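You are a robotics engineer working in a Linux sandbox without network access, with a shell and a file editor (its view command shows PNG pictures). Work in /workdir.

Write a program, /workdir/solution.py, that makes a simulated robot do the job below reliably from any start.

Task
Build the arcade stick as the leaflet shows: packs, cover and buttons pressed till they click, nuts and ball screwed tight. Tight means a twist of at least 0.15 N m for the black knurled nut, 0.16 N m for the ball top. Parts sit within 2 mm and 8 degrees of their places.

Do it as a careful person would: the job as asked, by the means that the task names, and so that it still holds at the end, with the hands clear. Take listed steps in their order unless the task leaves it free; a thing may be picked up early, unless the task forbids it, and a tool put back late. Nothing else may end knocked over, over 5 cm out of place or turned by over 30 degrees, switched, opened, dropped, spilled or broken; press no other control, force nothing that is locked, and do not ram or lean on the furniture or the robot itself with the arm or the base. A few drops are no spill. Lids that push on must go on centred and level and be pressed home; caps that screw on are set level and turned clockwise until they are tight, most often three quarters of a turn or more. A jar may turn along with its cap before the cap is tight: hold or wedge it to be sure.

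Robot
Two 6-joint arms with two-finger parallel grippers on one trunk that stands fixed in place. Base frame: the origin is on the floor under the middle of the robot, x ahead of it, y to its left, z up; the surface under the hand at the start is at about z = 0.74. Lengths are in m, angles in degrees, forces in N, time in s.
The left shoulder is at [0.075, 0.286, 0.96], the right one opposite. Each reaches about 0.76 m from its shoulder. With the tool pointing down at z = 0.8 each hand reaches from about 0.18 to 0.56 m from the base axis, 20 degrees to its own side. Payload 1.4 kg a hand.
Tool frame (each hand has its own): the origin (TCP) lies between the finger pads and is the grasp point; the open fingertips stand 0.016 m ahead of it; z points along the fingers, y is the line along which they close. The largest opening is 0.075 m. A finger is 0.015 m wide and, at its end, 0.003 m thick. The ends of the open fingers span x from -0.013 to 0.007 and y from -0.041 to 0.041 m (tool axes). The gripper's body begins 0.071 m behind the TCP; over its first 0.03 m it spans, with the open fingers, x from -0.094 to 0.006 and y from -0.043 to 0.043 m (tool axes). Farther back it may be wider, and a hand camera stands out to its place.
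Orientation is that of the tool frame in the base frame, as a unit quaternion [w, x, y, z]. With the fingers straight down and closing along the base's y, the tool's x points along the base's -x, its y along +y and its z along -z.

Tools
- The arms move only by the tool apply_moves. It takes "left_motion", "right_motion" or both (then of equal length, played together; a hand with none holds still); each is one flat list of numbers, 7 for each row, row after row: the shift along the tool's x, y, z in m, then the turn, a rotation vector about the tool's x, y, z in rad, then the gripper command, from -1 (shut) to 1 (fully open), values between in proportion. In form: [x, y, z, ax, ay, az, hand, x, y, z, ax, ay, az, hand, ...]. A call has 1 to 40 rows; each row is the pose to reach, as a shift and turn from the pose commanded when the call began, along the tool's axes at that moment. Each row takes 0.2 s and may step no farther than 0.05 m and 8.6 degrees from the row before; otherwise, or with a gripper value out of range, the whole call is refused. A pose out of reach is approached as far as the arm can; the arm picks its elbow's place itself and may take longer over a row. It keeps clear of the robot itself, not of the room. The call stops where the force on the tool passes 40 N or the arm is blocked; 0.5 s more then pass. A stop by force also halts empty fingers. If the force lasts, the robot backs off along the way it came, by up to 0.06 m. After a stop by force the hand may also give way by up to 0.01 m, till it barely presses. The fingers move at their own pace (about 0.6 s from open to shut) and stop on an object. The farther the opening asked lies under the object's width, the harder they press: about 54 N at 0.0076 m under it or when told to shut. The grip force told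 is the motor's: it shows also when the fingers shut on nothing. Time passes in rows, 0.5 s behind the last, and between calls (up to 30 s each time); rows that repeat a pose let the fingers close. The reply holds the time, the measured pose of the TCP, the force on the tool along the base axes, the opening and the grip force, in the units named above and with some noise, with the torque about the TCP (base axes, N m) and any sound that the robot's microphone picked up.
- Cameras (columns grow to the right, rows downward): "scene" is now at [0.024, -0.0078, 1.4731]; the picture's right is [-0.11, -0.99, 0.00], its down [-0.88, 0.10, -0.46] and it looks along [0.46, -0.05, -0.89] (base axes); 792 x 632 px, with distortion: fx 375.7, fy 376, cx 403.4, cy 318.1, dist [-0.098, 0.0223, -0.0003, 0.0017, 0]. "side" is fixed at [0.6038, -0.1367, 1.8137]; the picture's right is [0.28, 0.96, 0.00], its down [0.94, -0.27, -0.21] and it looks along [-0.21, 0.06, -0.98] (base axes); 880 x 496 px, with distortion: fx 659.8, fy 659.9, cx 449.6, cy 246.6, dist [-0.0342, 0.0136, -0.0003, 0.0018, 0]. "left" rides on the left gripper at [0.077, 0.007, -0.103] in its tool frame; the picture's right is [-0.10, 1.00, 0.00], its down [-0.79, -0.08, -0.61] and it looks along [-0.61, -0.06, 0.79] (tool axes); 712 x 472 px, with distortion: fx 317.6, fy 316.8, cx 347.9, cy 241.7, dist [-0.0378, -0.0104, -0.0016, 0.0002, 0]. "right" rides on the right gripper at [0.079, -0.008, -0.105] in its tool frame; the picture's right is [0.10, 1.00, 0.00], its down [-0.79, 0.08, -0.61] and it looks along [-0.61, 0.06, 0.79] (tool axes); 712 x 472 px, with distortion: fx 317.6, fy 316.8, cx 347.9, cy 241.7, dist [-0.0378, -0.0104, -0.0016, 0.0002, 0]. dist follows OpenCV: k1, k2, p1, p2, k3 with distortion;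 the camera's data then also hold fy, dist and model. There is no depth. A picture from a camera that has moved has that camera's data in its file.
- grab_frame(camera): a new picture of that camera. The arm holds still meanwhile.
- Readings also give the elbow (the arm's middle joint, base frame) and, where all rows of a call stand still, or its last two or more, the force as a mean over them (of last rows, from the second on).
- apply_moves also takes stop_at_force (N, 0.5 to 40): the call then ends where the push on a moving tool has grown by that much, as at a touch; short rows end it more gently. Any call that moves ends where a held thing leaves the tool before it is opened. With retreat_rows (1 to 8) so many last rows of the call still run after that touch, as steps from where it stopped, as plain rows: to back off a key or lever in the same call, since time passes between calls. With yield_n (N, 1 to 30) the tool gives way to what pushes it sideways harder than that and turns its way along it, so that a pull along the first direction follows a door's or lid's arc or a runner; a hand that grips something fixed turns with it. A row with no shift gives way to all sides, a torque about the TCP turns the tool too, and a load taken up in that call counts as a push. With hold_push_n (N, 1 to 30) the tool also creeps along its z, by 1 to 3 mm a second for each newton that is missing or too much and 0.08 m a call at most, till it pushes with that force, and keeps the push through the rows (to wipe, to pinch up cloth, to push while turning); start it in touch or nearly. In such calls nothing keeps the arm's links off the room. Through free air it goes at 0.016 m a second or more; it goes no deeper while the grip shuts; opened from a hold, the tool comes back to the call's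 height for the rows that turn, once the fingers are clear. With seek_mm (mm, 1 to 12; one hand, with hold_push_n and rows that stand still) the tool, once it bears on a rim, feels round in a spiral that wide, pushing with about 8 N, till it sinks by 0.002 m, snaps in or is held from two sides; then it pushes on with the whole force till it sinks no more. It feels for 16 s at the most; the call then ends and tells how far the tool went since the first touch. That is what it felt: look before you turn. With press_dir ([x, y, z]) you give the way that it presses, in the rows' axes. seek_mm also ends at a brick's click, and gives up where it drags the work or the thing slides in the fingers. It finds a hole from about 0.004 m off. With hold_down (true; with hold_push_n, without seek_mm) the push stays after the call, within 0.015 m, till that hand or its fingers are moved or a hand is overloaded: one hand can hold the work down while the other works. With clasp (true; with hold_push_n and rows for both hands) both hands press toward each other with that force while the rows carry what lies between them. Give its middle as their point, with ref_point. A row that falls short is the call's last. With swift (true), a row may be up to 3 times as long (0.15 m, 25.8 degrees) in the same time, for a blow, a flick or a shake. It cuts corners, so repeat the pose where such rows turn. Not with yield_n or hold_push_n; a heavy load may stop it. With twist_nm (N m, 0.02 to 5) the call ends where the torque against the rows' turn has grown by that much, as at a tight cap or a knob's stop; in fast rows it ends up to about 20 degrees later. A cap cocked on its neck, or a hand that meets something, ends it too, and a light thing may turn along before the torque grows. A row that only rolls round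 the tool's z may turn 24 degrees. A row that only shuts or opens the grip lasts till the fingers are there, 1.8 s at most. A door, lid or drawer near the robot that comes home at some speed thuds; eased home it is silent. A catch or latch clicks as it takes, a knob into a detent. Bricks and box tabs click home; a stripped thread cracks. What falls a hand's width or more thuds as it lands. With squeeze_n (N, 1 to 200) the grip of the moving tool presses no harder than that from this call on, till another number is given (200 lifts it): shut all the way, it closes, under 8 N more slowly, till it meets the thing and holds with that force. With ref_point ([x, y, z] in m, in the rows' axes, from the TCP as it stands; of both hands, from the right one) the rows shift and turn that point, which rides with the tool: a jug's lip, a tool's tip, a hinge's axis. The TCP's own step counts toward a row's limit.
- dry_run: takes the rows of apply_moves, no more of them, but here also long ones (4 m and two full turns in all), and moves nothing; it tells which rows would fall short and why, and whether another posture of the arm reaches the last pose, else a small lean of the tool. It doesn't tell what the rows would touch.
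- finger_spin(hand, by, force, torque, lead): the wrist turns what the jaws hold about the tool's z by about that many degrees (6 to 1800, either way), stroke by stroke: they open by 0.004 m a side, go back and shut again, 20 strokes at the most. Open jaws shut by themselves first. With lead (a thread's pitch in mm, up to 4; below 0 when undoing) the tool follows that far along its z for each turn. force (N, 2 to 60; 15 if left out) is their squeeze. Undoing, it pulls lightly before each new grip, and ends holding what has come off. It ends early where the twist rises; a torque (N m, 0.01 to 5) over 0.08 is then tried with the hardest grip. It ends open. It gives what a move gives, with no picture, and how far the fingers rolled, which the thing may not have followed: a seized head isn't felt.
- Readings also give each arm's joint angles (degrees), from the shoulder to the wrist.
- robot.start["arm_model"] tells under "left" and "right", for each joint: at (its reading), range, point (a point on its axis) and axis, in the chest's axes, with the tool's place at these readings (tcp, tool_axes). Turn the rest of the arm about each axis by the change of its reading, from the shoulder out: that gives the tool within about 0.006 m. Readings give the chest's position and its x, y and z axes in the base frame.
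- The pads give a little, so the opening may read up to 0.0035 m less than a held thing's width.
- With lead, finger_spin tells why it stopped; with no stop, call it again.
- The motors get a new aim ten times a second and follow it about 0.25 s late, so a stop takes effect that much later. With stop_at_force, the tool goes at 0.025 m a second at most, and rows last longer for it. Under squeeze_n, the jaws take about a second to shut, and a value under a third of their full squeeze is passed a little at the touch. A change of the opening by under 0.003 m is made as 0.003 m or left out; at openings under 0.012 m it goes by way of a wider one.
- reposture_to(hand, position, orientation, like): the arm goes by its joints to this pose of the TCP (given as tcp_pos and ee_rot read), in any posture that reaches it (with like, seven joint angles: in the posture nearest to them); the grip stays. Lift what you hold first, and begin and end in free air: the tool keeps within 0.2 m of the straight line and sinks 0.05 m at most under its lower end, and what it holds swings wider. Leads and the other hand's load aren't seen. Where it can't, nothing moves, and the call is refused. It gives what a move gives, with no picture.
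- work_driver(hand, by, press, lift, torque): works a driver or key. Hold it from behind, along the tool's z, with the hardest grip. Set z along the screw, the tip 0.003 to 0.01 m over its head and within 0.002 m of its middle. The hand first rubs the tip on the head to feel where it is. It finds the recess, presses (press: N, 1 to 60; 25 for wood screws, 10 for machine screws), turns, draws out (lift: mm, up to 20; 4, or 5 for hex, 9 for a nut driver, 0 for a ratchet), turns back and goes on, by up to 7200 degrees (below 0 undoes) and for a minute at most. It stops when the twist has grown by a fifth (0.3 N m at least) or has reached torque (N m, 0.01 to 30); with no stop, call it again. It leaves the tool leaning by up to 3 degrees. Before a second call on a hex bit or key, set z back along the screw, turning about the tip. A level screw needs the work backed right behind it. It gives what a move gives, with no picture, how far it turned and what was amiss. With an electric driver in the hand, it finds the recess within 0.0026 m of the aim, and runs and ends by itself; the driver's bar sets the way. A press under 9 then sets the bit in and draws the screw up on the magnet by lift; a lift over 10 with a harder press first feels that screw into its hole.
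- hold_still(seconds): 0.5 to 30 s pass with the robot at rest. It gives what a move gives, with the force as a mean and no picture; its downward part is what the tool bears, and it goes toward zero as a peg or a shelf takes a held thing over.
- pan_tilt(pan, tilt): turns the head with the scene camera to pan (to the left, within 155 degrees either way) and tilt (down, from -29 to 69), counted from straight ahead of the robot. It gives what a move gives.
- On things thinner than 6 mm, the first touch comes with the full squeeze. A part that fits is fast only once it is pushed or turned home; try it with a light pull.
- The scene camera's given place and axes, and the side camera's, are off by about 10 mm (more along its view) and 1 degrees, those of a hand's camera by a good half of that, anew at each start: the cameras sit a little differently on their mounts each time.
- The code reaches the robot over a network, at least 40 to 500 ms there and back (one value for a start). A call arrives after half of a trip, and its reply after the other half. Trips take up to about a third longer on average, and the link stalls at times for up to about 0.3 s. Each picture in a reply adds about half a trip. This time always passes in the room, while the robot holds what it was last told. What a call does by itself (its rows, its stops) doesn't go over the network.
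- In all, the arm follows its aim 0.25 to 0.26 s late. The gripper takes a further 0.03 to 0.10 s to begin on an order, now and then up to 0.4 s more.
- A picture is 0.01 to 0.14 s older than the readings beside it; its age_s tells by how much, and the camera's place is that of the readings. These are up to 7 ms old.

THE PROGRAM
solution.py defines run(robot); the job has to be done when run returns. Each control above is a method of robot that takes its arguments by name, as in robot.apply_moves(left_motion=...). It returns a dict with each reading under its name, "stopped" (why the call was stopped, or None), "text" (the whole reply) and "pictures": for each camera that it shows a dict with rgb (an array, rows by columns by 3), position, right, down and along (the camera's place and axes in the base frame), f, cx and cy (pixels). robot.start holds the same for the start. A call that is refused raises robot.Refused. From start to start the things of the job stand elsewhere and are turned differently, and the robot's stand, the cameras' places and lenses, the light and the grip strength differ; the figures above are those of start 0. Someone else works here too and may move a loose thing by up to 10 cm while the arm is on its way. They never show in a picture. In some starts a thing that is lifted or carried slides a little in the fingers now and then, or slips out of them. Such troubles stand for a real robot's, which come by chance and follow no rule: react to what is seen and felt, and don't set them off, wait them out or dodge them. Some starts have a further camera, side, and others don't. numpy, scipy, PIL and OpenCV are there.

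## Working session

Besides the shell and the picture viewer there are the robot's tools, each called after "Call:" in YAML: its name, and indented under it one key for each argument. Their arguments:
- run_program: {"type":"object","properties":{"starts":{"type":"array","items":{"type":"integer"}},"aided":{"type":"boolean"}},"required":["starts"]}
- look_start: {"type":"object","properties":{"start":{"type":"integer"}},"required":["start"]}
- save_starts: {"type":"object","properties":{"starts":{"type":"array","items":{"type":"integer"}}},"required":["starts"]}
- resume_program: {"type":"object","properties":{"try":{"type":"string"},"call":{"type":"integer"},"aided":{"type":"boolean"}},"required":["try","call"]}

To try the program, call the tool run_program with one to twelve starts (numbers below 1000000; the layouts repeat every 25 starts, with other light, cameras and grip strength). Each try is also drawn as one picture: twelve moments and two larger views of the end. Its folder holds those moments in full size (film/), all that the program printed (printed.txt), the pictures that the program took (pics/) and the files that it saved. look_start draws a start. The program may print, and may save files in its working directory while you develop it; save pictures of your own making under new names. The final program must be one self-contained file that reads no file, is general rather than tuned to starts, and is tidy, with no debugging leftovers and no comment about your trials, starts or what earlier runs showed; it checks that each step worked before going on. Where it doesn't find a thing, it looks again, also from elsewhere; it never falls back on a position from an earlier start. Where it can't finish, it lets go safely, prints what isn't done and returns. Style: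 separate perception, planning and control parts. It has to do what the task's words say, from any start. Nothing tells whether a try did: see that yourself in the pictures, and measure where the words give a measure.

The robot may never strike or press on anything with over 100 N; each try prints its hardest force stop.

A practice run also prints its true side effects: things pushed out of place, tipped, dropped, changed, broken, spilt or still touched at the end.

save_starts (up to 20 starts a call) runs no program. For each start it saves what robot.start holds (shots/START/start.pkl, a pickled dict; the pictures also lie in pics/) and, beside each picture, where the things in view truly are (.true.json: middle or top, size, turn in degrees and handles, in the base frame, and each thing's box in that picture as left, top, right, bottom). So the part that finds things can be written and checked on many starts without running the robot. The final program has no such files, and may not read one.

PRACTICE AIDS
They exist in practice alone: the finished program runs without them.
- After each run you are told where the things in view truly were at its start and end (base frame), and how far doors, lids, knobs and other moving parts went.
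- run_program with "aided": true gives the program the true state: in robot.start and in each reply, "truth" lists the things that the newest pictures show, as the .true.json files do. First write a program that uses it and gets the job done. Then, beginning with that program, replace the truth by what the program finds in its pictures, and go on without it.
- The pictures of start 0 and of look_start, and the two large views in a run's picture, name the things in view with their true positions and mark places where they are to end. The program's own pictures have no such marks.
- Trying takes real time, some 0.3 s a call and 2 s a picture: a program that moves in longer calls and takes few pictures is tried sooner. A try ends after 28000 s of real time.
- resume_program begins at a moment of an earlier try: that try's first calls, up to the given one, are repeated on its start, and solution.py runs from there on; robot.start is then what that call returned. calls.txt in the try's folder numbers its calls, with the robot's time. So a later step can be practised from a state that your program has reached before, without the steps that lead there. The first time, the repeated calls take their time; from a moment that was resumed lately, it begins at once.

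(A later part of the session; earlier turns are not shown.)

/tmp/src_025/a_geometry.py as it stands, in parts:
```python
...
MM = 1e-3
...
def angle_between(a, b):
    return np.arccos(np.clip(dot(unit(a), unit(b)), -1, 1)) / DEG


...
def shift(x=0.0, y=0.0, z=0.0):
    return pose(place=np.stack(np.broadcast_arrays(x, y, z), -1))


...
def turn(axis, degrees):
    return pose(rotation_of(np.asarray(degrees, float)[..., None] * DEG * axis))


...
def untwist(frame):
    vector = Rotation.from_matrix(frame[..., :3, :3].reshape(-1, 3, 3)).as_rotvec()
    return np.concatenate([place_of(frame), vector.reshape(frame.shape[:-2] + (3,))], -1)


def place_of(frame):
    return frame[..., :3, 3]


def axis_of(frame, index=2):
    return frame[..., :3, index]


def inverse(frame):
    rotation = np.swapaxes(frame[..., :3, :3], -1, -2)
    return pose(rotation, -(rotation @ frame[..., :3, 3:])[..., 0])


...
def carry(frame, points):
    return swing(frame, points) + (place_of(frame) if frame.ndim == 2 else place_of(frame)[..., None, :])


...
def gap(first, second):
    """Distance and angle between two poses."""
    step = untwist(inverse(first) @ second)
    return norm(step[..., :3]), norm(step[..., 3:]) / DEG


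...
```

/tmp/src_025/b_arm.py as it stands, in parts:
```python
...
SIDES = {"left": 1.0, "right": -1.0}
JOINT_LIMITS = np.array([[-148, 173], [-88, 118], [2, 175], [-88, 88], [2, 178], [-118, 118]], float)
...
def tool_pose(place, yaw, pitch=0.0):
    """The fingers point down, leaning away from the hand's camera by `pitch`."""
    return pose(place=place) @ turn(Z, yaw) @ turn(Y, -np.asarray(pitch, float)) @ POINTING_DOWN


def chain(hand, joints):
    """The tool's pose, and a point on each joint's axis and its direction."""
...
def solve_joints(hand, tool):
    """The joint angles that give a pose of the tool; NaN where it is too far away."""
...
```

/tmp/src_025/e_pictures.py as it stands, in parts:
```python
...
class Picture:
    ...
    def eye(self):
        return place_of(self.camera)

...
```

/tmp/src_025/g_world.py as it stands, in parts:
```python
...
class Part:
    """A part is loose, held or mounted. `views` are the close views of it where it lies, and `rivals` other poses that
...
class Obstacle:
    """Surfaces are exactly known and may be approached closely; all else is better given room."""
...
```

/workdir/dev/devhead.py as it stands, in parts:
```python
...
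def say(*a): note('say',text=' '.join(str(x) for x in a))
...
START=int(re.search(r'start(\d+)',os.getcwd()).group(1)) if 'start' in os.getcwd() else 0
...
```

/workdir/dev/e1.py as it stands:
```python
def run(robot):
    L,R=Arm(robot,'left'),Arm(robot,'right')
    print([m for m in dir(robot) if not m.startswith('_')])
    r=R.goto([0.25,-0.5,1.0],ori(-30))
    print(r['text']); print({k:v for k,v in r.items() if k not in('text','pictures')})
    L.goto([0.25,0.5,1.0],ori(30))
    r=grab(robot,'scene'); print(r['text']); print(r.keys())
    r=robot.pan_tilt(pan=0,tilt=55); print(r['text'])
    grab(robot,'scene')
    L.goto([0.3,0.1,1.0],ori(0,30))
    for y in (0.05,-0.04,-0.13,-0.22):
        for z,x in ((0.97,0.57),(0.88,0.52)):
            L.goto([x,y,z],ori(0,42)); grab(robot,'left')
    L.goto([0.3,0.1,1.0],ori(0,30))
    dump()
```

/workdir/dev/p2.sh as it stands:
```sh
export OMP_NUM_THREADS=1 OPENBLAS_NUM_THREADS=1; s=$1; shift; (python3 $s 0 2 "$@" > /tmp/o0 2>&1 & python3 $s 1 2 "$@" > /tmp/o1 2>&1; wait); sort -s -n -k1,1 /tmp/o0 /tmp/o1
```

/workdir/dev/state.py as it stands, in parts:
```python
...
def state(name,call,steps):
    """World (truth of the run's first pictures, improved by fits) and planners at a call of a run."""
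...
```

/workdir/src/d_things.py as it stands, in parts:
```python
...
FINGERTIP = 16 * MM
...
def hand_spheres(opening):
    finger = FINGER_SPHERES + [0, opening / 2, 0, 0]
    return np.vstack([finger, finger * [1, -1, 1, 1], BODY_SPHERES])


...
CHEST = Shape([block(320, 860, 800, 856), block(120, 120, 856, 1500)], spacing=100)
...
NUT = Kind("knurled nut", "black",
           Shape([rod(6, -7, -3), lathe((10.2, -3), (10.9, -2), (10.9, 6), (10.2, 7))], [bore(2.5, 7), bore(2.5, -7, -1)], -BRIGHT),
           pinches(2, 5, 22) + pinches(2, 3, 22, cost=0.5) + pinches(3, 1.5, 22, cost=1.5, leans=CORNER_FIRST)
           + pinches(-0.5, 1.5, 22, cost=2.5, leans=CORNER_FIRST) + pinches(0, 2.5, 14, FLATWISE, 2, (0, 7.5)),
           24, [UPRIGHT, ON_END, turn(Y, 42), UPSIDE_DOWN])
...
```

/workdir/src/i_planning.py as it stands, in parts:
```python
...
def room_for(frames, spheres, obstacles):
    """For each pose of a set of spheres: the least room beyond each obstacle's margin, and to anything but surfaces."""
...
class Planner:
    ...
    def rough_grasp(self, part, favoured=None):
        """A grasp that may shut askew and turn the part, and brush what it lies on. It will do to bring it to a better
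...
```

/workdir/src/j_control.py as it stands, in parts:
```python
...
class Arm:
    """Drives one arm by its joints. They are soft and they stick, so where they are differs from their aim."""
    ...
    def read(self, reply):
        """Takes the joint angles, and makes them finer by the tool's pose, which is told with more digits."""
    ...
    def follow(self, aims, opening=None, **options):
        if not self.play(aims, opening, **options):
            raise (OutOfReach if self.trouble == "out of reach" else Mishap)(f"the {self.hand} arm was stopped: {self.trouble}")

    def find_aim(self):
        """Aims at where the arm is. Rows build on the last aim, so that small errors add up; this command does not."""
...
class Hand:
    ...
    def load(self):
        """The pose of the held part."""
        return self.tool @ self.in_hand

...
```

```bash
cd /workdir; cat > /tmp/a10.py <<'EOF'
exec(open('dev/state.py').read()); LOUD[0]=1
k=int(sys.argv[1])
for name,call,steps,kind in ([('023_start398',205,5,NUT),('025_start1023',41,0,NUT)],[('021_start385',140,4,NUT),('025_start1010',39,0,NUT)])[k]:
    r,W,PL=state(name,call,steps)
    f=[f for f in r.L if f['tag']=='fit' and f['call']<=call and f['kind']==kind.name and f['frame'][2,2]<.9][-1]['frame']
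    W.parts=[p for p in W.parts if p.kind is not kind or p.state!='loose' or kind is NUT and gap(p.frame,f)[0]>.02]
    part=Part(kind,f); W.parts.append(part); W.handled_kinds.add(kind)
    print(name,kind.name,place_of(f)/MM,axis_of(f),'in bench',carry(inverse(W.bench),place_of(f))/MM)
    for h in SIDES:
        t=time.process_time(); g=PL[h].rough_grasp(part)
        if np.isfinite(g.cost):
            tips=carry(g.tool,np.array([[0,g.opening/2,FINGERTIP],[0,-g.opening/2,FINGERTIP]]))
            print('   width',g.width,'off %.0f'%(90-angle_between(axis_of(g.tool,1),axis_of(f))),'lean %.0f'%angle_between(axis_of(g.tool),-Z),'cpu %.1f'%(time.process_time()-t),'part in tool',carry(inverse(g.tool),place_of(f))/MM,'tips',((tips-place_of(f)*[1,1,0]-[0,0,.74])/MM).round(1).tolist())
EOF
time bash dev/p2.sh /tmp/a10.py; python3 /tmp/e1.py 026 LEDGE | head -90
```

```text
rough left [ 64.32 -11.43 -11.24  -3.96   1.36  -0.07] 4.247780442459512
   width 0.022 off -46 lean 15 cpu 1.8 part in tool [-0.42  1.43 17.91] tips [[11.6, 6.4, 9.0], [-13.4, -7.1, 14.7]]
rough right [ 49.31 -16.67 -18.36  -8.     2.88   0.83] inf
rough left [ 65.44  -4.99 -12.67  -4.45   0.96  -0.14] 4.3619693466533125
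   width 0.022 off 46 lean 14 cpu 1.6 part in tool [-0.98 -1.44 17.97] tips [[-13.8, 6.4, 14.7], [11.4, -6.8, 8.7]]
rough right [ 49.31 -16.67 -18.36  -8.     2.88   0.83] inf
rough left [-78.92   0.06  16.28  -4.8    0.73  -0.08] 4.999132499953008
   width 0.022 off -45 lean 16 cpu 1.7 part in tool [-1.1   1.42 18.48] tips [[12.3, 5.1, 8.5], [-14.2, -3.8, 16.4]]
rough right [ 57.66  -8.98 -10.68  -4.74   1.42  -0.24] 4.356870240407664
   width 0.022 off 51 lean 15 cpu 1.5 part in tool [-0.27 -1.33 17.94] tips [[-12.6, 8.5, 14.5], [11.1, -7.3, 9.1]]
rough left [-74.26  -1.04  16.77  -5.01   0.82  -0.23] 4.940937080223643
   width 0.022 off 49 lean 16 cpu 1.5 part in tool [ 0.39 -1.39 18.35] tips [[-12.7, 8.9, 13.3], [11.8, -6.2, 9.7]]
rough right [57.99 -8.25 -8.87 -4.72  0.91  0.01] 4.544470214805011
   width 0.022 off 50 lean 14 cpu 1.4 part in tool [-0.5  -1.36 17.85] tips [[-12.9, 8.4, 13.4], [11.0, -7.5, 9.1]]
021_start385 knurled nut [194.59  23.09 749.61] [-0.63  0.22  0.74] in bench [-190.27   77.72  -48.39]
023_start398 knurled nut [208.4  192.36 749.64] [-0.67  0.    0.74] in bench [-185.18   91.34  -48.36]
025_start1023 knurled nut [211.44 195.05 749.39] [-0.67 -0.02  0.74] in bench [-184.51   91.49  -48.61]
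025_start1010 knurled nut [221.41  31.22 749.16] [-0.62  0.26  0.74] in bench [-188.04   75.65  -48.84]
## 1009
38 T(234 -097 755 65.0 0 539 264 751 -96.0 90) l c19.9 lean17 w22 normal |0,1,-0 grip 20.7 58.6N set tilt 90
56 T(234 -097 755 65.0 0 471 301 759 0 90) l c9.3 lean33 w22 normal |2,2,1 |-1,-0,-0 grip 20.7 57.9N GOT knurled nut set tilt 42
## 1011
37 T(267 116 75 -119.0 47 28 195 755 -67.0 0) r c10.0 lean21 w22 normal |-0,2,1 grip 20.8 50.9N set tilt 42
54 T(31 -011 757 162.0 43 28 195 755 -67.0 0) l c0.9 lean27 w22 normal |-0,1,-1 grip 20.6 50.9N GOT knurled nut set tilt 0
## 1160
42 T(232 -072 755 -93.0 0 212 037 749 129.0 43) l c8.1 lean15 w24 [-57 -14 4 -1 1 -0] |-1,0,1 grip 22.5 12.9N set tilt 42
60 T(232 -072 755 -93.0 0 246 057 757 -119.0 43) l c1.0 lean27 w22 normal |1,-1,-1 grip 20.6 54.4N GOT knurled nut set tilt 0
## 1173
38 T(26 17 755 -90 0 217 202 75 -48.0 46) l c8.8 lean16 w23 [56 -17 -1 1 2 1] |-2,-0,1 grip 14.0 11.7N set tilt 42
54 T(26 17 755 -90 0 454 455 755 15.0 0) l c0.0 lean0 w22 normal |0,-1,-1 grip 20.7 52.0N GOT knurled nut set tilt 0
## 1185
36 T(232 -072 755 -93.0 0 212 037 749 129.0 43) l c6.8 lean15 w24 [-58 -13 6 0 1 0] |-0,-0,0 grip 22.3 12.1N MISHAP the left arm was
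54 T(232 -072 755 -93.0 0 216 04 748 145.0 16) l c0.3 lean7 w22 normal |-0,-2,1 grip 20.7 54.1N GOT knurled nut set tilt 0
## 1198
38 T(26 17 755 -90 0 217 202 75 -48.0 46) l c9.1 lean16 w23 [57 -16 -1 0 3 0] |1,0,1 grip 11.9 12.3N MISHAP the left arm was
53 T(26 17 755 -90 0 196 202 007 140 180) l c0.0 lean1 w22 normal |-1,-1,0 grip 20.6 51.7N GOT knurled nut set tilt 0
## 1210
40 T(232 -072 755 -93.0 0 212 037 749 129.0 43) l c6.8 lean15 w24 [-56 -14 5 1 2 -1] |0,1,1 grip 22.5 11.7N MISHAP the left arm was
57 T(232 -072 755 -93.0 0 216 031 749 121.0 30) r c6.1 lean15 w23 [61 -14 -2 1 4 -0] |1,-0,1 grip 22.5 14.7N set tilt 42
74 T(232 -072 755 -93.0 0 248 068 757 152.0 43) l c2.0 lean14 w22 normal |1,1,0 grip 20.5 54.1N GOT knurled nut set tilt 0
## 1223
38 T(26 17 755 -90 0 217 202 75 -48.0 46) l c9.9 lean15 w23 [58 -17 -1 0 2 -0] |0,0,0 grip 21.0 11.1N set tilt 42
52 T(26 17 755 -90 0 456 451 755 28.0 0) l c0.0 lean0 w22 normal |1,-1,1 grip 21.0 52.2N GOT knurled nut set tilt 0
## 1235
42 T(232 -072 755 -93.0 0 212 037 749 129.0 43) l c7.9 lean14 w24 [-59 -14 5 -1 1 -0] |-1,0,1 grip 22.6 13.5N set tilt 42
56 T(232 -072 755 -93.0 0 431 155 755 -170 0) l c0.0 lean0 w22 normal |0,-0,1 grip 20.4 54.2N GOT knurled nut set tilt 0
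## 1248
38 T(26 17 755 -90 0 217 202 75 -48.0 46) l c7.3 lean16 w23 [56 -16 -1 1 2 0] |-0,-1,1 grip 20.8 12.4N set tilt 42 MISHAP the left arm was
54 T(26 17 755 -90 0 -034 228 053 -29.0 0) l c0.0 lean1 w22 normal |-0,-1,-1 grip 20.7 52.1N GOT knurled nut set tilt 0
## 1260
36 T(232 -072 755 -93.0 0 212 037 749 129.0 43) l c6.2 lean15 w24 [-58 -14 5 1 2 1] |-0,0,1 grip 22.0 12.1N MISHAP the left arm was
54 T(232 -072 755 -93.0 0 213 033 749 128.0 42) l c0.4 lean7 w22 normal |-1,-0,0 grip 20.7 53.4N GOT knurled nut set tilt 0
## 1273
42 T(26 17 755 -90 0 217 202 75 -48.0 46) l c9.4 lean16 w23 [55 -16 -0 -0 0 -1] |-0,-0,1 grip 21.5 11.6N set tilt 42
56 T(26 17 755 -90 0 456 454 755 9.0 0) l c0.0 lean0 w22 normal |0,-1,2 |-1,-1,-0 grip 20.7 51.7N GOT knurled nut set tilt 0
real	0m6.742s
user	0m11.093s
sys	0m0.768s
```

```bash
cd /workdir; wc -l dev/t_dry*.py; cat dev/t_dry4.py; cat dev/t_dry3.py | head -30; python3 -c "
import pickle
d=pickle.load(open('dev/dry.pkl','rb')); print(type(d),len(d)); print(d[0] if isinstance(d,list) else list(d)[:5])"; cat src/b_arm.py
```

```text
  19 dev/t_dry.py
  15 dev/t_dry2.py
  20 dev/t_dry3.py
  17 dev/t_dry4.py
  71 total
exec(open('dev/t_dry3.py').read().split("S0=")[0])
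F=hand_spheres(.05)[:2*len(FINGER_SPHERES)]/MM
F=F[F[:,3]>0][::1]
PF=carry(T,F[:,:3]*MM)/MM
B0=np.array([(-75,30,-80,25),(-15,30,-80,25),(-44,0,-125,44),(-44,0,-175,40),(-44,0,-235,35),(30,0,-115,17),(80,0,-112,24)],float)
p0=np.r_[B0.ravel(),160,790,862,430,25,60,300,60,880,1040,10]
def dist(p,detail=False):
    s=p[:-11].reshape(-1,4); s=np.vstack([s,s[:2]*[1,-1,1,1]]); c=p[-11:]; P=np.concatenate([carry(T,s[:,:3]*MM)/MM,PF],1); r=np.r_[s[:,3],F[:,3]]
    d=np.stack([boxd(P,np.array([-200,-c[3],c[1]]),np.array([c[0],c[3],c[2]]))-c[4],cyl(P,c[5:7],c[7],c[8],c[9])-c[10]],-1)-r[:,None]
    return d if detail else d.reshape(len(T),-1).min(1)
y=np.where(bad,-1,1)
def res(p,w): return np.r_[np.sqrt(2*np.logaddexp(0,-y*dist(p)/w)+1e-9),(p-p0)/15]
p=p0.copy()
for w in (6,3,1.5):
    p=least_squares(res,p,args=(w,),loss='soft_l1',max_nfev=25).x; d=dist(p); print(w,'missed bad',(bad&(d>0)).sum(),'false',(~bad&(d<0)).sum(),bad.sum(),np.sort(d[bad])[-8:])
print(p[:-11].reshape(-1,4),p[-11:]); D=dist(p,True)
import collections; print(collections.Counter(tuple(map(int,np.unravel_index(x.argmin(),x.shape))) for x in D[bad]))
exec(open('dev/t_dry2.py').read().split("if __name__")[0])
from scipy.optimize import minimize,least_squares
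def boxd(P,lo,hi):
    b=np.maximum(lo-P,P-hi); return norm(np.maximum(b,0))+np.minimum(b.max(-1),0)
def cyl(P,c,r,z0,z1):
    b=np.stack([norm(P[...,:2]-c)-r,np.maximum(z0-P[...,2],P[...,2]-z1)],-1); return norm(np.maximum(b,0))+np.minimum(b.max(-1),0)
S0=np.array([(0,0,0,25),(-20,30,-40,25),(-20,-30,-40,25),(-44,40,-88,30),(-44,-40,-88,30),(-80,30,-88,25),(-80,-30,-88,25),(-44,0,-125,50),(-44,0,-175,50),(-44,0,-235,52),(45,0,-115,25),(78,0,-104,40)],float)
p0=np.r_[S0.ravel(),160,790,882,430,60,300,60,880,1050]
def dist(p,detail=False):
    s=p[:-9].reshape(-1,4); c=p[-9:]; P=carry(T,s[:,:3]*MM)/MM
    d=np.stack([boxd(P,np.array([-200,-c[3],c[1]]),np.array([c[0],c[3],c[2]])),cyl(P,c[4:6],c[6],c[7],c[8])],-1)-s[:,3,None]
    return d if detail else d.reshape(len(T),-1).min(1)
y=np.where(bad,-1,1)
def res(p,w): return np.r_[np.sqrt(2*np.logaddexp(0,-y*dist(p)/w)+1e-9),(p-p0)/25]
p=p0.copy()
for w in (8,4,2,1):
    p=least_squares(res,p,args=(w,),loss='soft_l1',max_nfev=40).x; d=dist(p); print(w,'missed bad',(bad&(d>0)).sum(),'false',(~bad&(d<0)).sum(),bad.sum())
print(p[:-9].reshape(-1,4),p[-9:]); D=dist(p,True)
import collections; print(collections.Counter(tuple(map(int,np.unravel_index(x.argmin(),x.shape))) for x in D[bad]))
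for i in np.flatnonzero((bad&(d>2))|(~bad&(d<-4))): print(bad[i],'%.0f'%d[i],sh[i],Q[i],place_of(T[i]),np.unravel_index(D[i].argmin(),D[i].shape))
<class 'list'> 1631
(array([-28.48601264,  24.10789984, 130.63889475,  29.55030435,
       100.19450471, -46.93694687]), array([[-0.93289084,  0.32778739, -0.14923175,  0.24118216],
       [ 0.31189106,  0.94245962,  0.12039036,  0.4678014 ],
       [ 0.18010734,  0.06576701, -0.9814459 ,  0.77590314],
       [ 0.        ,  0.        ,  0.        ,  1.        ]]), False, 0, 1)
# ======================================================================================================================
# Model of the arms
# ======================================================================================================================

SIDES = {"left": 1.0, "right": -1.0}
JOINT_LIMITS = np.array([[-148, 173], [-88, 118], [2, 175], [-88, 88], [2, 178], [-118, 118]], float)
UPPER_ARM, FOREARM, FOREARM_BEND, WRIST, HAND, FINGER_BEND = 0.264, 0.245, 0.06, 0.074, 0.1663, 0.044
SHOULDER_ARM = 0.02
FULL_OPENING = 0.075
POINTING_DOWN = turn(Y, 180)
LINK_MASSES = np.array([1.2, 1.0, 0.45, 0.35, 0.7])


def shoulder_of(hand):
    return np.array([0.06, 0.3 * SIDES[hand], 0.96])


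def tool_pose(place, yaw, pitch=0.0):
    """The fingers point down, leaning away from the hand's camera by `pitch`."""
    return pose(place=place) @ turn(Z, yaw) @ turn(Y, -np.asarray(pitch, float)) @ POINTING_DOWN


def chain(hand, joints):
    """The tool's pose, and a point on each joint's axis and its direction."""
    side, q = SIDES[hand], np.moveaxis(np.asarray(joints, float), -1, 0)
    links = [(shoulder_of(hand), -side * Z, q[0]), (SHOULDER_ARM * X, Y, q[1]), (UPPER_ARM * Z, Y, q[2] - 90),
             (FOREARM * X + FOREARM_BEND * Z, Y, q[3]), (WRIST * X, side * Z, q[4] - 90), (HAND / 2 * X, -side * X, q[5])]
    frame, points, axes = np.eye(4), [], []
    for offset, axis, angle in links:
        frame = frame @ pose(place=offset) @ turn(axis, angle)
        points.append(place_of(frame))
        axes.append(frame[..., :3, :3] @ axis)
    tool = frame @ shift(HAND / 2) @ turn(Y, 90) @ shift(FINGER_BEND)
    return tool, np.stack(points, -2), np.stack(axes, -2)


def solve_joints(hand, tool):
    """The joint angles that give a pose of the tool; NaN where it is too far away."""
    side, along, across = SIDES[hand], axis_of(tool), axis_of(tool, 0)
    wrist = place_of(tool) - HAND * along - FINGER_BEND * across - shoulder_of(hand)
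    heading = np.arctan2(wrist[..., 1], wrist[..., 0])
    outward = np.stack([np.cos(heading), np.sin(heading), 0 * heading], -1)
    sideways = np.cross(Z, outward)
    yaw = np.arcsin(np.clip(dot(along, sideways), -1, 1))
    pitch = np.arctan2(-along[..., 2], dot(along, outward))
    pitch = np.where(pitch < -np.pi / 2, pitch + 2 * np.pi, pitch)
    out, up = dot(wrist, outward) - SHOULDER_ARM - WRIST * np.cos(pitch), wrist[..., 2] + WRIST * np.sin(pitch)
    forearm = np.hypot(FOREARM, FOREARM_BEND)
    cosine = (out ** 2 + up ** 2 - UPPER_ARM ** 2 - forearm ** 2) / (2 * UPPER_ARM * forearm)
    bend = np.arccos(np.where(abs(cosine) <= 1, cosine, np.nan))
    shoulder = np.arctan2(out, up) - np.arctan2(forearm * np.sin(bend), UPPER_ARM + forearm * np.cos(bend))
    elbow = bend + np.arctan2(FOREARM_BEND, FOREARM)
    unrolled = -np.sin(pitch)[..., None] * outward - np.cos(pitch)[..., None] * Z
    roll = np.arctan2(dot(np.cross(unrolled, across), along), dot(unrolled, across))
    return np.stack([-side * heading, shoulder, elbow, pitch - shoulder - elbow + np.pi / 2,
                     np.pi / 2 + side * yaw, -side * roll], -1) / DEG


def jacobian(hand, joints):
    """Shift and turn of the tool (rows) for a radian of each joint (columns)."""
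    tool, points, axes = chain(hand, joints)
    return np.swapaxes(np.concatenate([np.cross(axes, place_of(tool)[..., None, :] - points), axes], -1), -1, -2)


def gravity_torques(hand, joints):
    tool, points, axes = chain(hand, joints)
    gripper = place_of(tool @ shift(-0.03, 0, -0.095))
    centres = np.stack([points[..., 1:3, :].mean(-2), points[..., 2:4, :].mean(-2), points[..., 4, :],
                        points[..., 5, :], gripper], -2)
    moments = np.cross(centres[..., None, :, :] - points[..., None, :], -9.81 * LINK_MASSES[:, None] * Z)
    borne = np.arange(1, 6) >= np.arange(6)[:, None]
    return (dot(moments, axes[..., None, :]) * borne).sum(-1)
```

```bash
cd /workdir; grep -l dry_run dev/*.py; cat $(grep -l dry_run dev/e*.py | tail -1) | head -40; cat dev/t_dry.py; cat dev/devhead.py; cat dev/build.py
```

```text
dev/e3.py
dev/e9.py
def main(robot):
    b=Builder(robot); name='left' if START%2 else 'right'; h=b.use(name); a=h.arm; sg=SIDES[name]; rng=np.random.default_rng(START); n=0
    h.go_by_joints(solve_joints(name,tool_pose([.36,.15*sg,.9],0)))
    while n<330:
        if START<4: T=tool_pose([rng.uniform(.19,.29),sg*rng.uniform(-.15,.5),rng.uniform(.755,.9)],rng.uniform(0,360),rng.uniform(-40,55))@turn(X,rng.uniform(-25,25))
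        else: T=tool_pose([rng.uniform(.2,.75),sg*rng.uniform(-.25,.6),rng.uniform(.755,.9)],rng.uniform(0,360),rng.uniform(-60,70))@turn(X,rng.uniform(-35,35))
        q=solve_joints(name,T)
        if not np.isfinite(q).all() or (q<JOINT_LIMITS[:,0]).any() or (q>JOINT_LIMITS[:,1]).any(): continue
        room=room_for(T[None],hand_spheres(.05),[Obstacle(CHEST,np.eye(4),.025)])[0][0]
        if START<4 and not -.04<room<.0199: continue
        if START>=4 and np.isfinite(strain(q)) and strain(q)<.6: continue
        qs=np.linspace(a.aim,q,5)[1:]; st=untwist(inverse(chain(name,a.aim)[0])@chain(name,qs)[0])
        try: r=robot.r.dry_run(**{name+'_motion':np.c_[st,np.full(4,.33)].ravel().tolist()})
        except Exception as e: r=dict(text=str(e))
        LOG.append(dict(tag='dry',hand=name,q=q,text=r['text'])); n+=1
exec(open('dev/lib.py').read())
import re,collections
D=[]
for s in (1,2,3,5,6):
    L=pickle.load(open(f'runs/013_start{s}/log.pkl','rb')); D+=[dict(l,s=s) for l in L if l['tag']=='dry']
print(len(D))
C=collections.Counter(); ex={}
for d in D:
    k=re.sub(r'-?[\d.]+','#',d['text']); C[k]+=1; ex[k]=d
for k,n in C.most_common(25): print(n,ex[k]['s'],ex[k]['q'],repr(ex[k]['text'][:600]))
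print('-----')
for d in D:
    if 'joint' in d['text'] or "can't take" in d['text']: print(d['s'],d['hand'],d['q'],d['text'][30:120])
R=[]
for d in D:
    if 'joint' in d['text'] or "can't take" in d['text']: continue
    T=chain('left',d['q'])[0]; m=re.search(r'short by ([\d.]+) m and ([\d.]+)',d['text'])
    R.append((d['q'],T,'body' in d['text'],float(m.group(1)) if m else 0,d['s']))
pickle.dump(R,open('dev/dry.pkl','wb'))
import os,pickle,time,re,traceback,sys
np.set_printoptions(precision=2,suppress=True,linewidth=190)
NOW=[0]; LOG=[]; NCALL=[0]; TRUTH=[None]
def note(tag,**kw):
    if 'picture' in kw:
        p=kw.pop('picture'); kw.update(camera=p.camera,told=p.told,tool=getattr(p,'tool',None)); p.number=NCALL[0]
    LOG.append(dict(tag=tag,call=NCALL[0],cpu=time.process_time(),**kw))
    if tag=='say': 
        with open('say.txt','a') as f: f.write('%d %.0fs %s\n'%(NCALL[0],NOW[0],kw['text']))
def say(*a): note('say',text=' '.join(str(x) for x in a))
def dump(): pickle.dump(LOG,open('log.pkl','wb'))
CAP=1e9
class Capped(BaseException): pass
class Counted:
    def __init__(s,r): s.r=r; s.start=r.start; s.Refused=r.Refused
    def __getattr__(s,n):
        def f(**kw):
            if NOW[0]>CAP: raise Capped()
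            NCALL[0]+=1; r=getattr(s.r,n)(**kw); NOW[0]=r.get('t',NOW[0])
            if 'truth' in r and n=='grab_frame': LOG.append(dict(tag='truth',call=NCALL[0],truth=r['truth'])); TRUTH[0]=r['truth']
            extra=[l for l in r.get('text','').split('\n') if not re.match(r'(t:|stops so far|left_|right_|chest|head |(left|right) joints allow)',l)]
            if n!='grab_frame' and (extra or r.get('stopped')): say('   >>',n,r.get('stopped'),' | '.join(e for e in extra if not r.get('stopped') or r['stopped'] not in e)[:400])
            return r
        return f
PU=np.array([MM]*3+[DEG]*3)
START=int(re.search(r'start(\d+)',os.getcwd()).group(1)) if 'start' in os.getcwd() else 0
NAMES={'lever':LEVER,'sleeve':SLEEVE,'washer':WASHER,'battery':BATTERY,'encoder':ENCODER,'cover':COVER,'nut':NUT,'ball':BALL,**{c+' button':k for c,k in BUTTONS.items()}}
def kind_of(n): return ([k for s,k in NAMES.items() if s in n]+[None])[0]
def tell(part):
    if TRUTH[0]: say('  truth',[(t['centre'],t['yaw'],t['tilt']) for t in TRUTH[0] if kind_of(t['name']) is part.kind and norm(np.array(t['centre'])-place_of(part.frame))<.04])
def watch(hand,part):
    if TRUTH[0] and part.turned>1700: hand.robot.grab_frame(camera=hand.name); NOPIC.append(NCALL[0]); note('extra'); tell(part)
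NOPIC=[]
_carry=Builder.carry_out
def carry_out(s,step):
    say('=====',LEAFLET_STEPS.index(step),step.kind.name,'cpu %.0f'%time.process_time()); dump(); _carry(s,step); say('  done',step.kind.name,'fast',s.mounted[step].is_fast)
Builder.carry_out=carry_out
_persist=Builder.persist
def persist(s,action,*a):
    try: ok=_persist(s,action,*a)
    except Exception as e: print("CRASH",repr(e)[:80]); say('CRASH',traceback.format_exc()); s.crew.recover(); ok=False
    if not ok: say('GAVE UP',action.__name__)
    return ok or bool(a)
Builder.persist=persist
def main(robot): Builder(robot).build()
def run(robot):
    robot=Counted(robot)
    try: main(robot)
    except Capped: say('CAPPED'); print('capped')
    except Exception as e: print("CRASH",repr(e)[:80]); say('CRASH',traceback.format_exc())
    say('END cpu %.0f'%time.process_time()); dump()
import glob,sys
# usage: build.py [final | extra files...]
src=''.join(open(f).read() for f in sorted(glob.glob('/workdir/src/[a-z]_*.py')))
if sys.argv[1:]==['final']:
    src=''.join(l for l in src.splitlines(True) if not l.rstrip().endswith('# dev'))
else:
    src+='\n'+open('/workdir/dev/devhead.py').read()+''.join('\n'+open(f).read() for f in sys.argv[1:])
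open('/workdir/solution.py','w').write(src.rstrip()+'\n'); compile(src,'solution.py','exec'); print(len(src.splitlines()),'lines')
```

```bash
cd /workdir; cat > dev/x_chest.py <<'EOF'
def main(robot):
    k=START%6; name,P=[('left',(.21,.195)),('left',(.205,.03)),('right',(.205,.03))][k%3]; a=Arm(robot,name); sg=SIDES[name]; s=1 if k<3 else -1
    a.find_aim(); a.follow([solve_joints(name,tool_pose([.3,.15*sg,.92],0))],swift=True)
    def ok(yaw,pitch,roll):
        T=tool_pose([*P,.7485],yaw,pitch)@turn(X,roll)@shift(0,0,-FINGERTIP+.002); q=solve_joints(name,T)
        if not np.isfinite(q).all() or (q<JOINT_LIMITS[:,0]).any() or (q>JOINT_LIMITS[:,1]).any(): return None,0,''
        room=room_for(T[None],hand_spheres(.03),[Obstacle(CHEST,np.eye(4),.015)])[0][0]
        qs=np.linspace(a.aim,q,5)[1:]; st=untwist(inverse(chain(name,a.aim)[0])@chain(name,qs)[0])
        try: t=robot.r.dry_run(**{name+'_motion':np.c_[st,np.full(4,-.2)].ravel().tolist()})['text']
        except Exception as e: t=str(e)
        return 'body' not in t and 'short' not in t,room,t
    for yaw in s*np.array([30,45,60,75,90,105,120]):
        for pitch in (-12,0):
            out=[]
            for roll in -s*np.array([16,12,8,4,0,-4,-8,-12]):
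                o,room,t=ok(yaw,pitch,roll); out.append('%d:%s%.0f'%(roll,{None:'x',True:'Y',False:'n'}[o],room/MM))
                if o is False: out.append(t[25:100]); break
            say(name,P,yaw,pitch,*out)
EOF
python3 dev/build.py dev/x_chest.py
```

```text
2790 lines
```

Call:
run_program:
  starts: [0,1,2,3,4,5]

```text
start 0: the program ran to its end; ended at 9 s after 55 calls; force stops 0; side effects: none; picture: runs/027_start0/film.png
truly, at the start (base frame, m): lever unit middle [0.445, 0.125, 0.782], turned -90.0 degrees; shaft sleeve middle [0.262, -0.114, 0.762], turned 94.0 degrees; dust washer middle [0.335, 0.165, 0.758], turned -90.0 degrees; battery pack middle [0.45, 0.285, 0.756], turned 158.0 degrees; encoder module middle [0.491, 0.185, 0.757], turned 19.0 degrees; bay cover middle [0.27, 0.19, 0.755], turned -90.0 degrees; black knurled nut middle [0.296, -0.308, 0.755], turned 8.0 degrees; black knurled nut middle [0.264, 0.102, 0.755], turned -106.0 degrees; ball top middle [0.313, 0.333, 0.757], turned 159.0 degrees; small white button middle [0.407, -0.457, 0.762], turned -88.0 degrees; small orange button middle [0.228, -0.199, 0.762], turned 93.0 degrees; small white button middle [0.254, -0.441, 0.762], turned 30.0 degrees; large red button middle [0.468, -0.351, 0.762], turned 3.0 degrees; large yellow button middle [0.313, -0.438, 0.762], turned 146.0 degrees; large green button middle [0.404, -0.359, 0.762], turned 173.0 degrees; large blue button middle [0.246, -0.343, 0.762], turned 140.0 degrees
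truly, at the end (base frame, m): lever unit middle [0.445, 0.125, 0.782], turned -90.0 degrees; shaft sleeve middle [0.262, -0.114, 0.762], turned 94.0 degrees; dust washer middle [0.335, 0.165, 0.758], turned -90.0 degrees; battery pack middle [0.45, 0.285, 0.756], turned 158.0 degrees; encoder module middle [0.491, 0.185, 0.757], turned 19.0 degrees; bay cover middle [0.27, 0.19, 0.755], turned -90.0 degrees; black knurled nut middle [0.296, -0.308, 0.755], turned 8.0 degrees; black knurled nut middle [0.264, 0.102, 0.755], turned -106.0 degrees; ball top middle [0.313, 0.333, 0.757], turned 159.0 degrees; small white button middle [0.407, -0.457, 0.762], turned -88.0 degrees; small orange button middle [0.228, -0.199, 0.762], turned 93.0 degrees; small white button middle [0.254, -0.441, 0.762], turned 30.0 degrees; large red button middle [0.468, -0.351, 0.762], turned 3.0 degrees; large yellow button middle [0.313, -0.438, 0.762], turned 146.0 degrees; large green button middle [0.404, -0.359, 0.762], turned 173.0 degrees; large blue button middle [0.246, -0.343, 0.762], turned 140.0 degrees

start 1: the program ran to its end; ended at 6 s after 36 calls; force stops 0; side effects: none; picture: runs/027_start1/film.png
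truly, at the start (base frame, m): lever unit middle [0.445, 0.325, 0.782], turned -90.0 degrees; shaft sleeve middle [0.387, 0.47, 0.762], turned 24.0 degrees; dust washer middle [0.335, 0.365, 0.758], turned -90.0 degrees; battery pack middle [0.49, 0.437, 0.757], turned -67.0 degrees; encoder module middle [0.397, 0.42, 0.757], turned -90.0 degrees; bay cover middle [0.24, 0.344, 0.755], turned 84.0 degrees; black knurled nut middle [0.253, 0.159, 0.755], turned 8.0 degrees; black knurled nut middle [0.341, 0.319, 0.755], turned 83.0 degrees; ball top middle [0.246, 0.448, 0.765], turned -73.0 degrees; small white button middle [0.375, -0.229, 0.762], turned -137.0 degrees; small orange button middle [0.261, -0.24, 0.762], turned 95.0 degrees; small white button middle [0.441, -0.152, 0.762], turned 134.0 degrees; large red button middle [0.254, 0.052, 0.762], turned 18.0 degrees; large yellow button middle [0.454, -0.083, 0.762], turned 158.0 degrees; large green button middle [0.254, -0.028, 0.762], turned 153.0 degrees; large blue button middle [0.316, -0.235, 0.762], turned -15.0 degrees
truly, at the end (base frame, m): lever unit middle [0.445, 0.325, 0.782], turned -90.0 degrees; shaft sleeve middle [0.387, 0.47, 0.762], turned 24.0 degrees; dust washer middle [0.335, 0.365, 0.758], turned -90.0 degrees; battery pack middle [0.49, 0.437, 0.757], turned -67.0 degrees; encoder module middle [0.397, 0.42, 0.757], turned -90.0 degrees; bay cover middle [0.24, 0.344, 0.755], turned 84.0 degrees; black knurled nut middle [0.253, 0.159, 0.755], turned 8.0 degrees; black knurled nut middle [0.341, 0.319, 0.755], turned 83.0 degrees; ball top middle [0.246, 0.448, 0.765], turned -73.0 degrees; small white button middle [0.375, -0.229, 0.762], turned -137.0 degrees; small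 orange button middle [0.261, -0.24, 0.762], turned 95.0 degrees; small white button middle [0.441, -0.152, 0.762], turned 134.0 degrees; large red button middle [0.254, 0.052, 0.762], turned 18.0 degrees; large yellow button middle [0.454, -0.083, 0.762], turned 158.0 degrees; large green button middle [0.254, -0.028, 0.762], turned 153.0 degrees; large blue button middle [0.316, -0.235, 0.762], turned -15.0 degrees

start 2: the program ran to its end; ended at 8 s after 46 calls; force stops 0; side effects: none; picture: runs/027_start2/film.png
truly, at the start (base frame, m): lever unit middle [0.541, 0.333, 0.782], turned -60.0 degrees; shaft sleeve middle [0.435, 0.305, 0.762], turned -90.0 degrees; dust washer middle [0.435, 0.365, 0.758], turned -90.0 degrees; battery pack middle [0.557, 0.488, 0.755], turned -171.0 degrees; encoder module middle [0.497, 0.42, 0.757], turned -90.0 degrees; bay cover middle [0.339, 0.256, 0.755], turned -98.0 degrees; black knurled nut middle [0.316, -0.162, 0.748], turned -172.0 degrees; black knurled nut middle [0.353, -0.001, 0.755], turned 166.0 degrees; ball top middle [0.471, 0.565, 0.758], turned 55.0 degrees; small white button middle [0.371, -0.116, 0.762], turned -123.0 degrees; small orange button middle [0.578, -0.139, 0.762], turned 142.0 degrees; small white button middle [0.493, -0.14, 0.762], turned -71.0 degrees; large red button middle [0.436, -0.274, 0.758], turned 143.0 degrees; large yellow button middle [0.454, -0.209, 0.762], turned -137.0 degrees; large green button middle [0.637, -0.193, 0.758], turned 64.0 degrees; large blue button middle [0.364, -0.198, 0.762], turned 143.0 degrees
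truly, at the end (base frame, m): lever unit middle [0.541, 0.333, 0.782], turned -60.0 degrees; shaft sleeve middle [0.435, 0.305, 0.762], turned -90.0 degrees; dust washer middle [0.435, 0.365, 0.758], turned -90.0 degrees; battery pack middle [0.557, 0.488, 0.755], turned -171.0 degrees; encoder module middle [0.497, 0.42, 0.757], turned -90.0 degrees; bay cover middle [0.339, 0.256, 0.755], turned -98.0 degrees; black knurled nut middle [0.316, -0.162, 0.748], turned -172.0 degrees; black knurled nut middle [0.353, -0.001, 0.755], turned 166.0 degrees; ball top middle [0.471, 0.565, 0.758], turned 55.0 degrees; small white button middle [0.371, -0.116, 0.762], turned -123.0 degrees; small orange button middle [0.578, -0.139, 0.762], turned 142.0 degrees; small white button middle [0.493, -0.14, 0.762], turned -71.0 degrees; large red button middle [0.436, -0.274, 0.758], turned 143.0 degrees; large yellow button middle [0.454, -0.209, 0.762], turned -137.0 degrees; large green button middle [0.637, -0.193, 0.758], turned 64.0 degrees; large blue button middle [0.364, -0.198, 0.762], turned 143.0 degrees

start 3: the program ran to its end; ended at 12 s after 53 calls; force stops 0; side effects: none; picture: runs/027_start3/film.png
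truly, at the start (base frame, m): lever unit middle [0.545, 0.125, 0.782], turned -90.0 degrees; shaft sleeve middle [0.454, 0.1, 0.762], turned 141.0 degrees; dust washer middle [0.435, 0.165, 0.758], turned -90.0 degrees; battery pack middle [0.493, 0.288, 0.755], turned -72.0 degrees; encoder module middle [0.497, 0.22, 0.757], turned -90.0 degrees; bay cover middle [0.357, 0.261, 0.755], turned -68.0 degrees; black knurled nut middle [0.359, 0.108, 0.755], turned 127.0 degrees; black knurled nut middle [0.335, -0.092, 0.755], turned -118.0 degrees; ball top middle [0.331, 0.158, 0.765], turned 105.0 degrees; small white button middle [0.381, -0.418, 0.762], turned -110.0 degrees; small orange button middle [0.427, -0.321, 0.762], turned 161.0 degrees; small white button middle [0.375, -0.194, 0.762], turned 8.0 degrees; large red button middle [0.448, -0.432, 0.762], turned 121.0 degrees; large yellow button middle [0.662, -0.407, 0.756], turned 92.0 degrees; large green button middle [0.488, -0.314, 0.762], turned -85.0 degrees; large blue button middle [0.508, -0.412, 0.762], turned -10.0 degrees
truly, at the end (base frame, m): lever unit middle [0.545, 0.125, 0.782], turned -90.0 degrees; shaft sleeve middle [0.454, 0.1, 0.762], turned 141.0 degrees; dust washer middle [0.435, 0.165, 0.758], turned -90.0 degrees; battery pack middle [0.493, 0.288, 0.755], turned -72.0 degrees; encoder module middle [0.497, 0.22, 0.757], turned -90.0 degrees; bay cover middle [0.357, 0.261, 0.755], turned -68.0 degrees; black knurled nut middle [0.359, 0.108, 0.755], turned 127.0 degrees; black knurled nut middle [0.335, -0.092, 0.755], turned -118.0 degrees; ball top middle [0.331, 0.158, 0.765], turned 105.0 degrees; small white button middle [0.381, -0.418, 0.762], turned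 -110.0 degrees; small orange button middle [0.427, -0.321, 0.762], turned 161.0 degrees; small white button middle [0.375, -0.194, 0.762], turned 8.0 degrees; large red button middle [0.448, -0.432, 0.762], turned 121.0 degrees; large yellow button middle [0.662, -0.407, 0.756], turned 92.0 degrees; large green button middle [0.488, -0.314, 0.762], turned -85.0 degrees; large blue button middle [0.508, -0.412, 0.762], turned -10.0 degrees

start 4: the program ran to its end; ended at 9 s after 47 calls; force stops 0; side effects: none; picture: runs/027_start4/film.png
truly, at the start (base frame, m): lever unit middle [0.545, 0.125, 0.782], turned -90.0 degrees; shaft sleeve middle [0.536, 0.269, 0.762], turned 93.0 degrees; dust washer middle [0.435, 0.165, 0.758], turned -90.0 degrees; battery pack middle [0.576, 0.229, 0.757], turned 1.0 degrees; encoder module middle [0.483, 0.278, 0.757], turned -92.0 degrees; bay cover middle [0.37, 0.19, 0.755], turned -90.0 degrees; black knurled nut middle [0.326, -0.057, 0.755], turned -20.0 degrees; black knurled nut middle [0.454, 0.107, 0.755], turned 112.0 degrees; ball top middle [0.433, 0.235, 0.765], turned -90.0 degrees; small white button middle [0.389, -0.291, 0.762], turned 37.0 degrees; small orange button middle [0.327, -0.288, 0.762], turned -147.0 degrees; small white button middle [0.496, -0.437, 0.762], turned 159.0 degrees; large red button middle [0.493, -0.36, 0.762], turned 138.0 degrees; large yellow button middle [0.659, -0.436, 0.756], turned -82.0 degrees; large green button middle [0.35, -0.453, 0.762], turned -20.0 degrees; large blue button middle [0.408, -0.445, 0.762], turned 171.0 degrees
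truly, at the end (base frame, m): lever unit middle [0.545, 0.125, 0.782], turned -90.0 degrees; shaft sleeve middle [0.536, 0.269, 0.762], turned 93.0 degrees; dust washer middle [0.435, 0.165, 0.758], turned -90.0 degrees; battery pack middle [0.576, 0.229, 0.757], turned 1.0 degrees; encoder module middle [0.483, 0.278, 0.757], turned -92.0 degrees; bay cover middle [0.37, 0.19, 0.755], turned -90.0 degrees; black knurled nut middle [0.326, -0.057, 0.755], turned -20.0 degrees; black knurled nut middle [0.454, 0.107, 0.755], turned 112.0 degrees; ball top middle [0.433, 0.235, 0.765], turned -90.0 degrees; small white button middle [0.389, -0.291, 0.762], turned 37.0 degrees; small orange button middle [0.327, -0.288, 0.762], turned -147.0 degrees; small white button middle [0.496, -0.437, 0.762], turned 159.0 degrees; large red button middle [0.493, -0.36, 0.762], turned 138.0 degrees; large yellow button middle [0.659, -0.436, 0.756], turned -82.0 degrees; large green button middle [0.35, -0.453, 0.762], turned -20.0 degrees; large blue button middle [0.408, -0.445, 0.762], turned 171.0 degrees

start 5: the program ran to its end; ended at 10 s after 35 calls; force stops 0; side effects: none; picture: runs/027_start5/film.png
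truly, at the start (base frame, m): lever unit middle [0.445, 0.275, 0.782], turned -90.0 degrees; shaft sleeve middle [0.254, 0.209, 0.762], turned 48.0 degrees; dust washer middle [0.335, 0.315, 0.758], turned -90.0 degrees; battery pack middle [0.485, 0.368, 0.757], turned -55.0 degrees; encoder module middle [0.379, 0.422, 0.757], turned -65.0 degrees; bay cover middle [0.27, 0.34, 0.755], turned -90.0 degrees; black knurled nut middle [0.245, 0.438, 0.748], turned -127.0 degrees; black knurled nut middle [0.234, 0.017, 0.755], turned 108.0 degrees; ball top middle [0.283, 0.51, 0.757], turned 63.0 degrees; small white button middle [0.246, -0.074, 0.762], turned 69.0 degrees; small orange button middle [0.328, -0.245, 0.762], turned 15.0 degrees; small white button middle [0.327, -0.197, 0.762], turned 135.0 degrees; large red button middle [0.279, -0.343, 0.756], turned -28.0 degrees; large yellow button middle [0.226, -0.146, 0.762], turned 86.0 degrees; large green button middle [0.283, -0.137, 0.762], turned -93.0 degrees; large blue button middle [0.276, -0.232, 0.762], turned -87.0 degrees
truly, at the end (base frame, m): lever unit middle [0.445, 0.275, 0.782], turned -90.0 degrees; shaft sleeve middle [0.254, 0.209, 0.762], turned 48.0 degrees; dust washer middle [0.335, 0.315, 0.758], turned -90.0 degrees; battery pack middle [0.485, 0.368, 0.757], turned -55.0 degrees; encoder module middle [0.379, 0.422, 0.757], turned -65.0 degrees; bay cover middle [0.27, 0.34, 0.755], turned -90.0 degrees; black knurled nut middle [0.245, 0.438, 0.748], turned -127.0 degrees; black knurled nut middle [0.234, 0.017, 0.755], turned 108.0 degrees; ball top middle [0.283, 0.51, 0.757], turned 63.0 degrees; small white button middle [0.246, -0.074, 0.762], turned 69.0 degrees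; small orange button middle [0.328, -0.245, 0.762], turned 15.0 degrees; small white button middle [0.327, -0.197, 0.762], turned 135.0 degrees; large red button middle [0.279, -0.343, 0.756], turned -28.0 degrees; large yellow button middle [0.226, -0.146, 0.762], turned 86.0 degrees; large green button middle [0.283, -0.137, 0.762], turned -93.0 degrees; large blue button middle [0.276, -0.232, 0.762], turned -87.0 degrees
```

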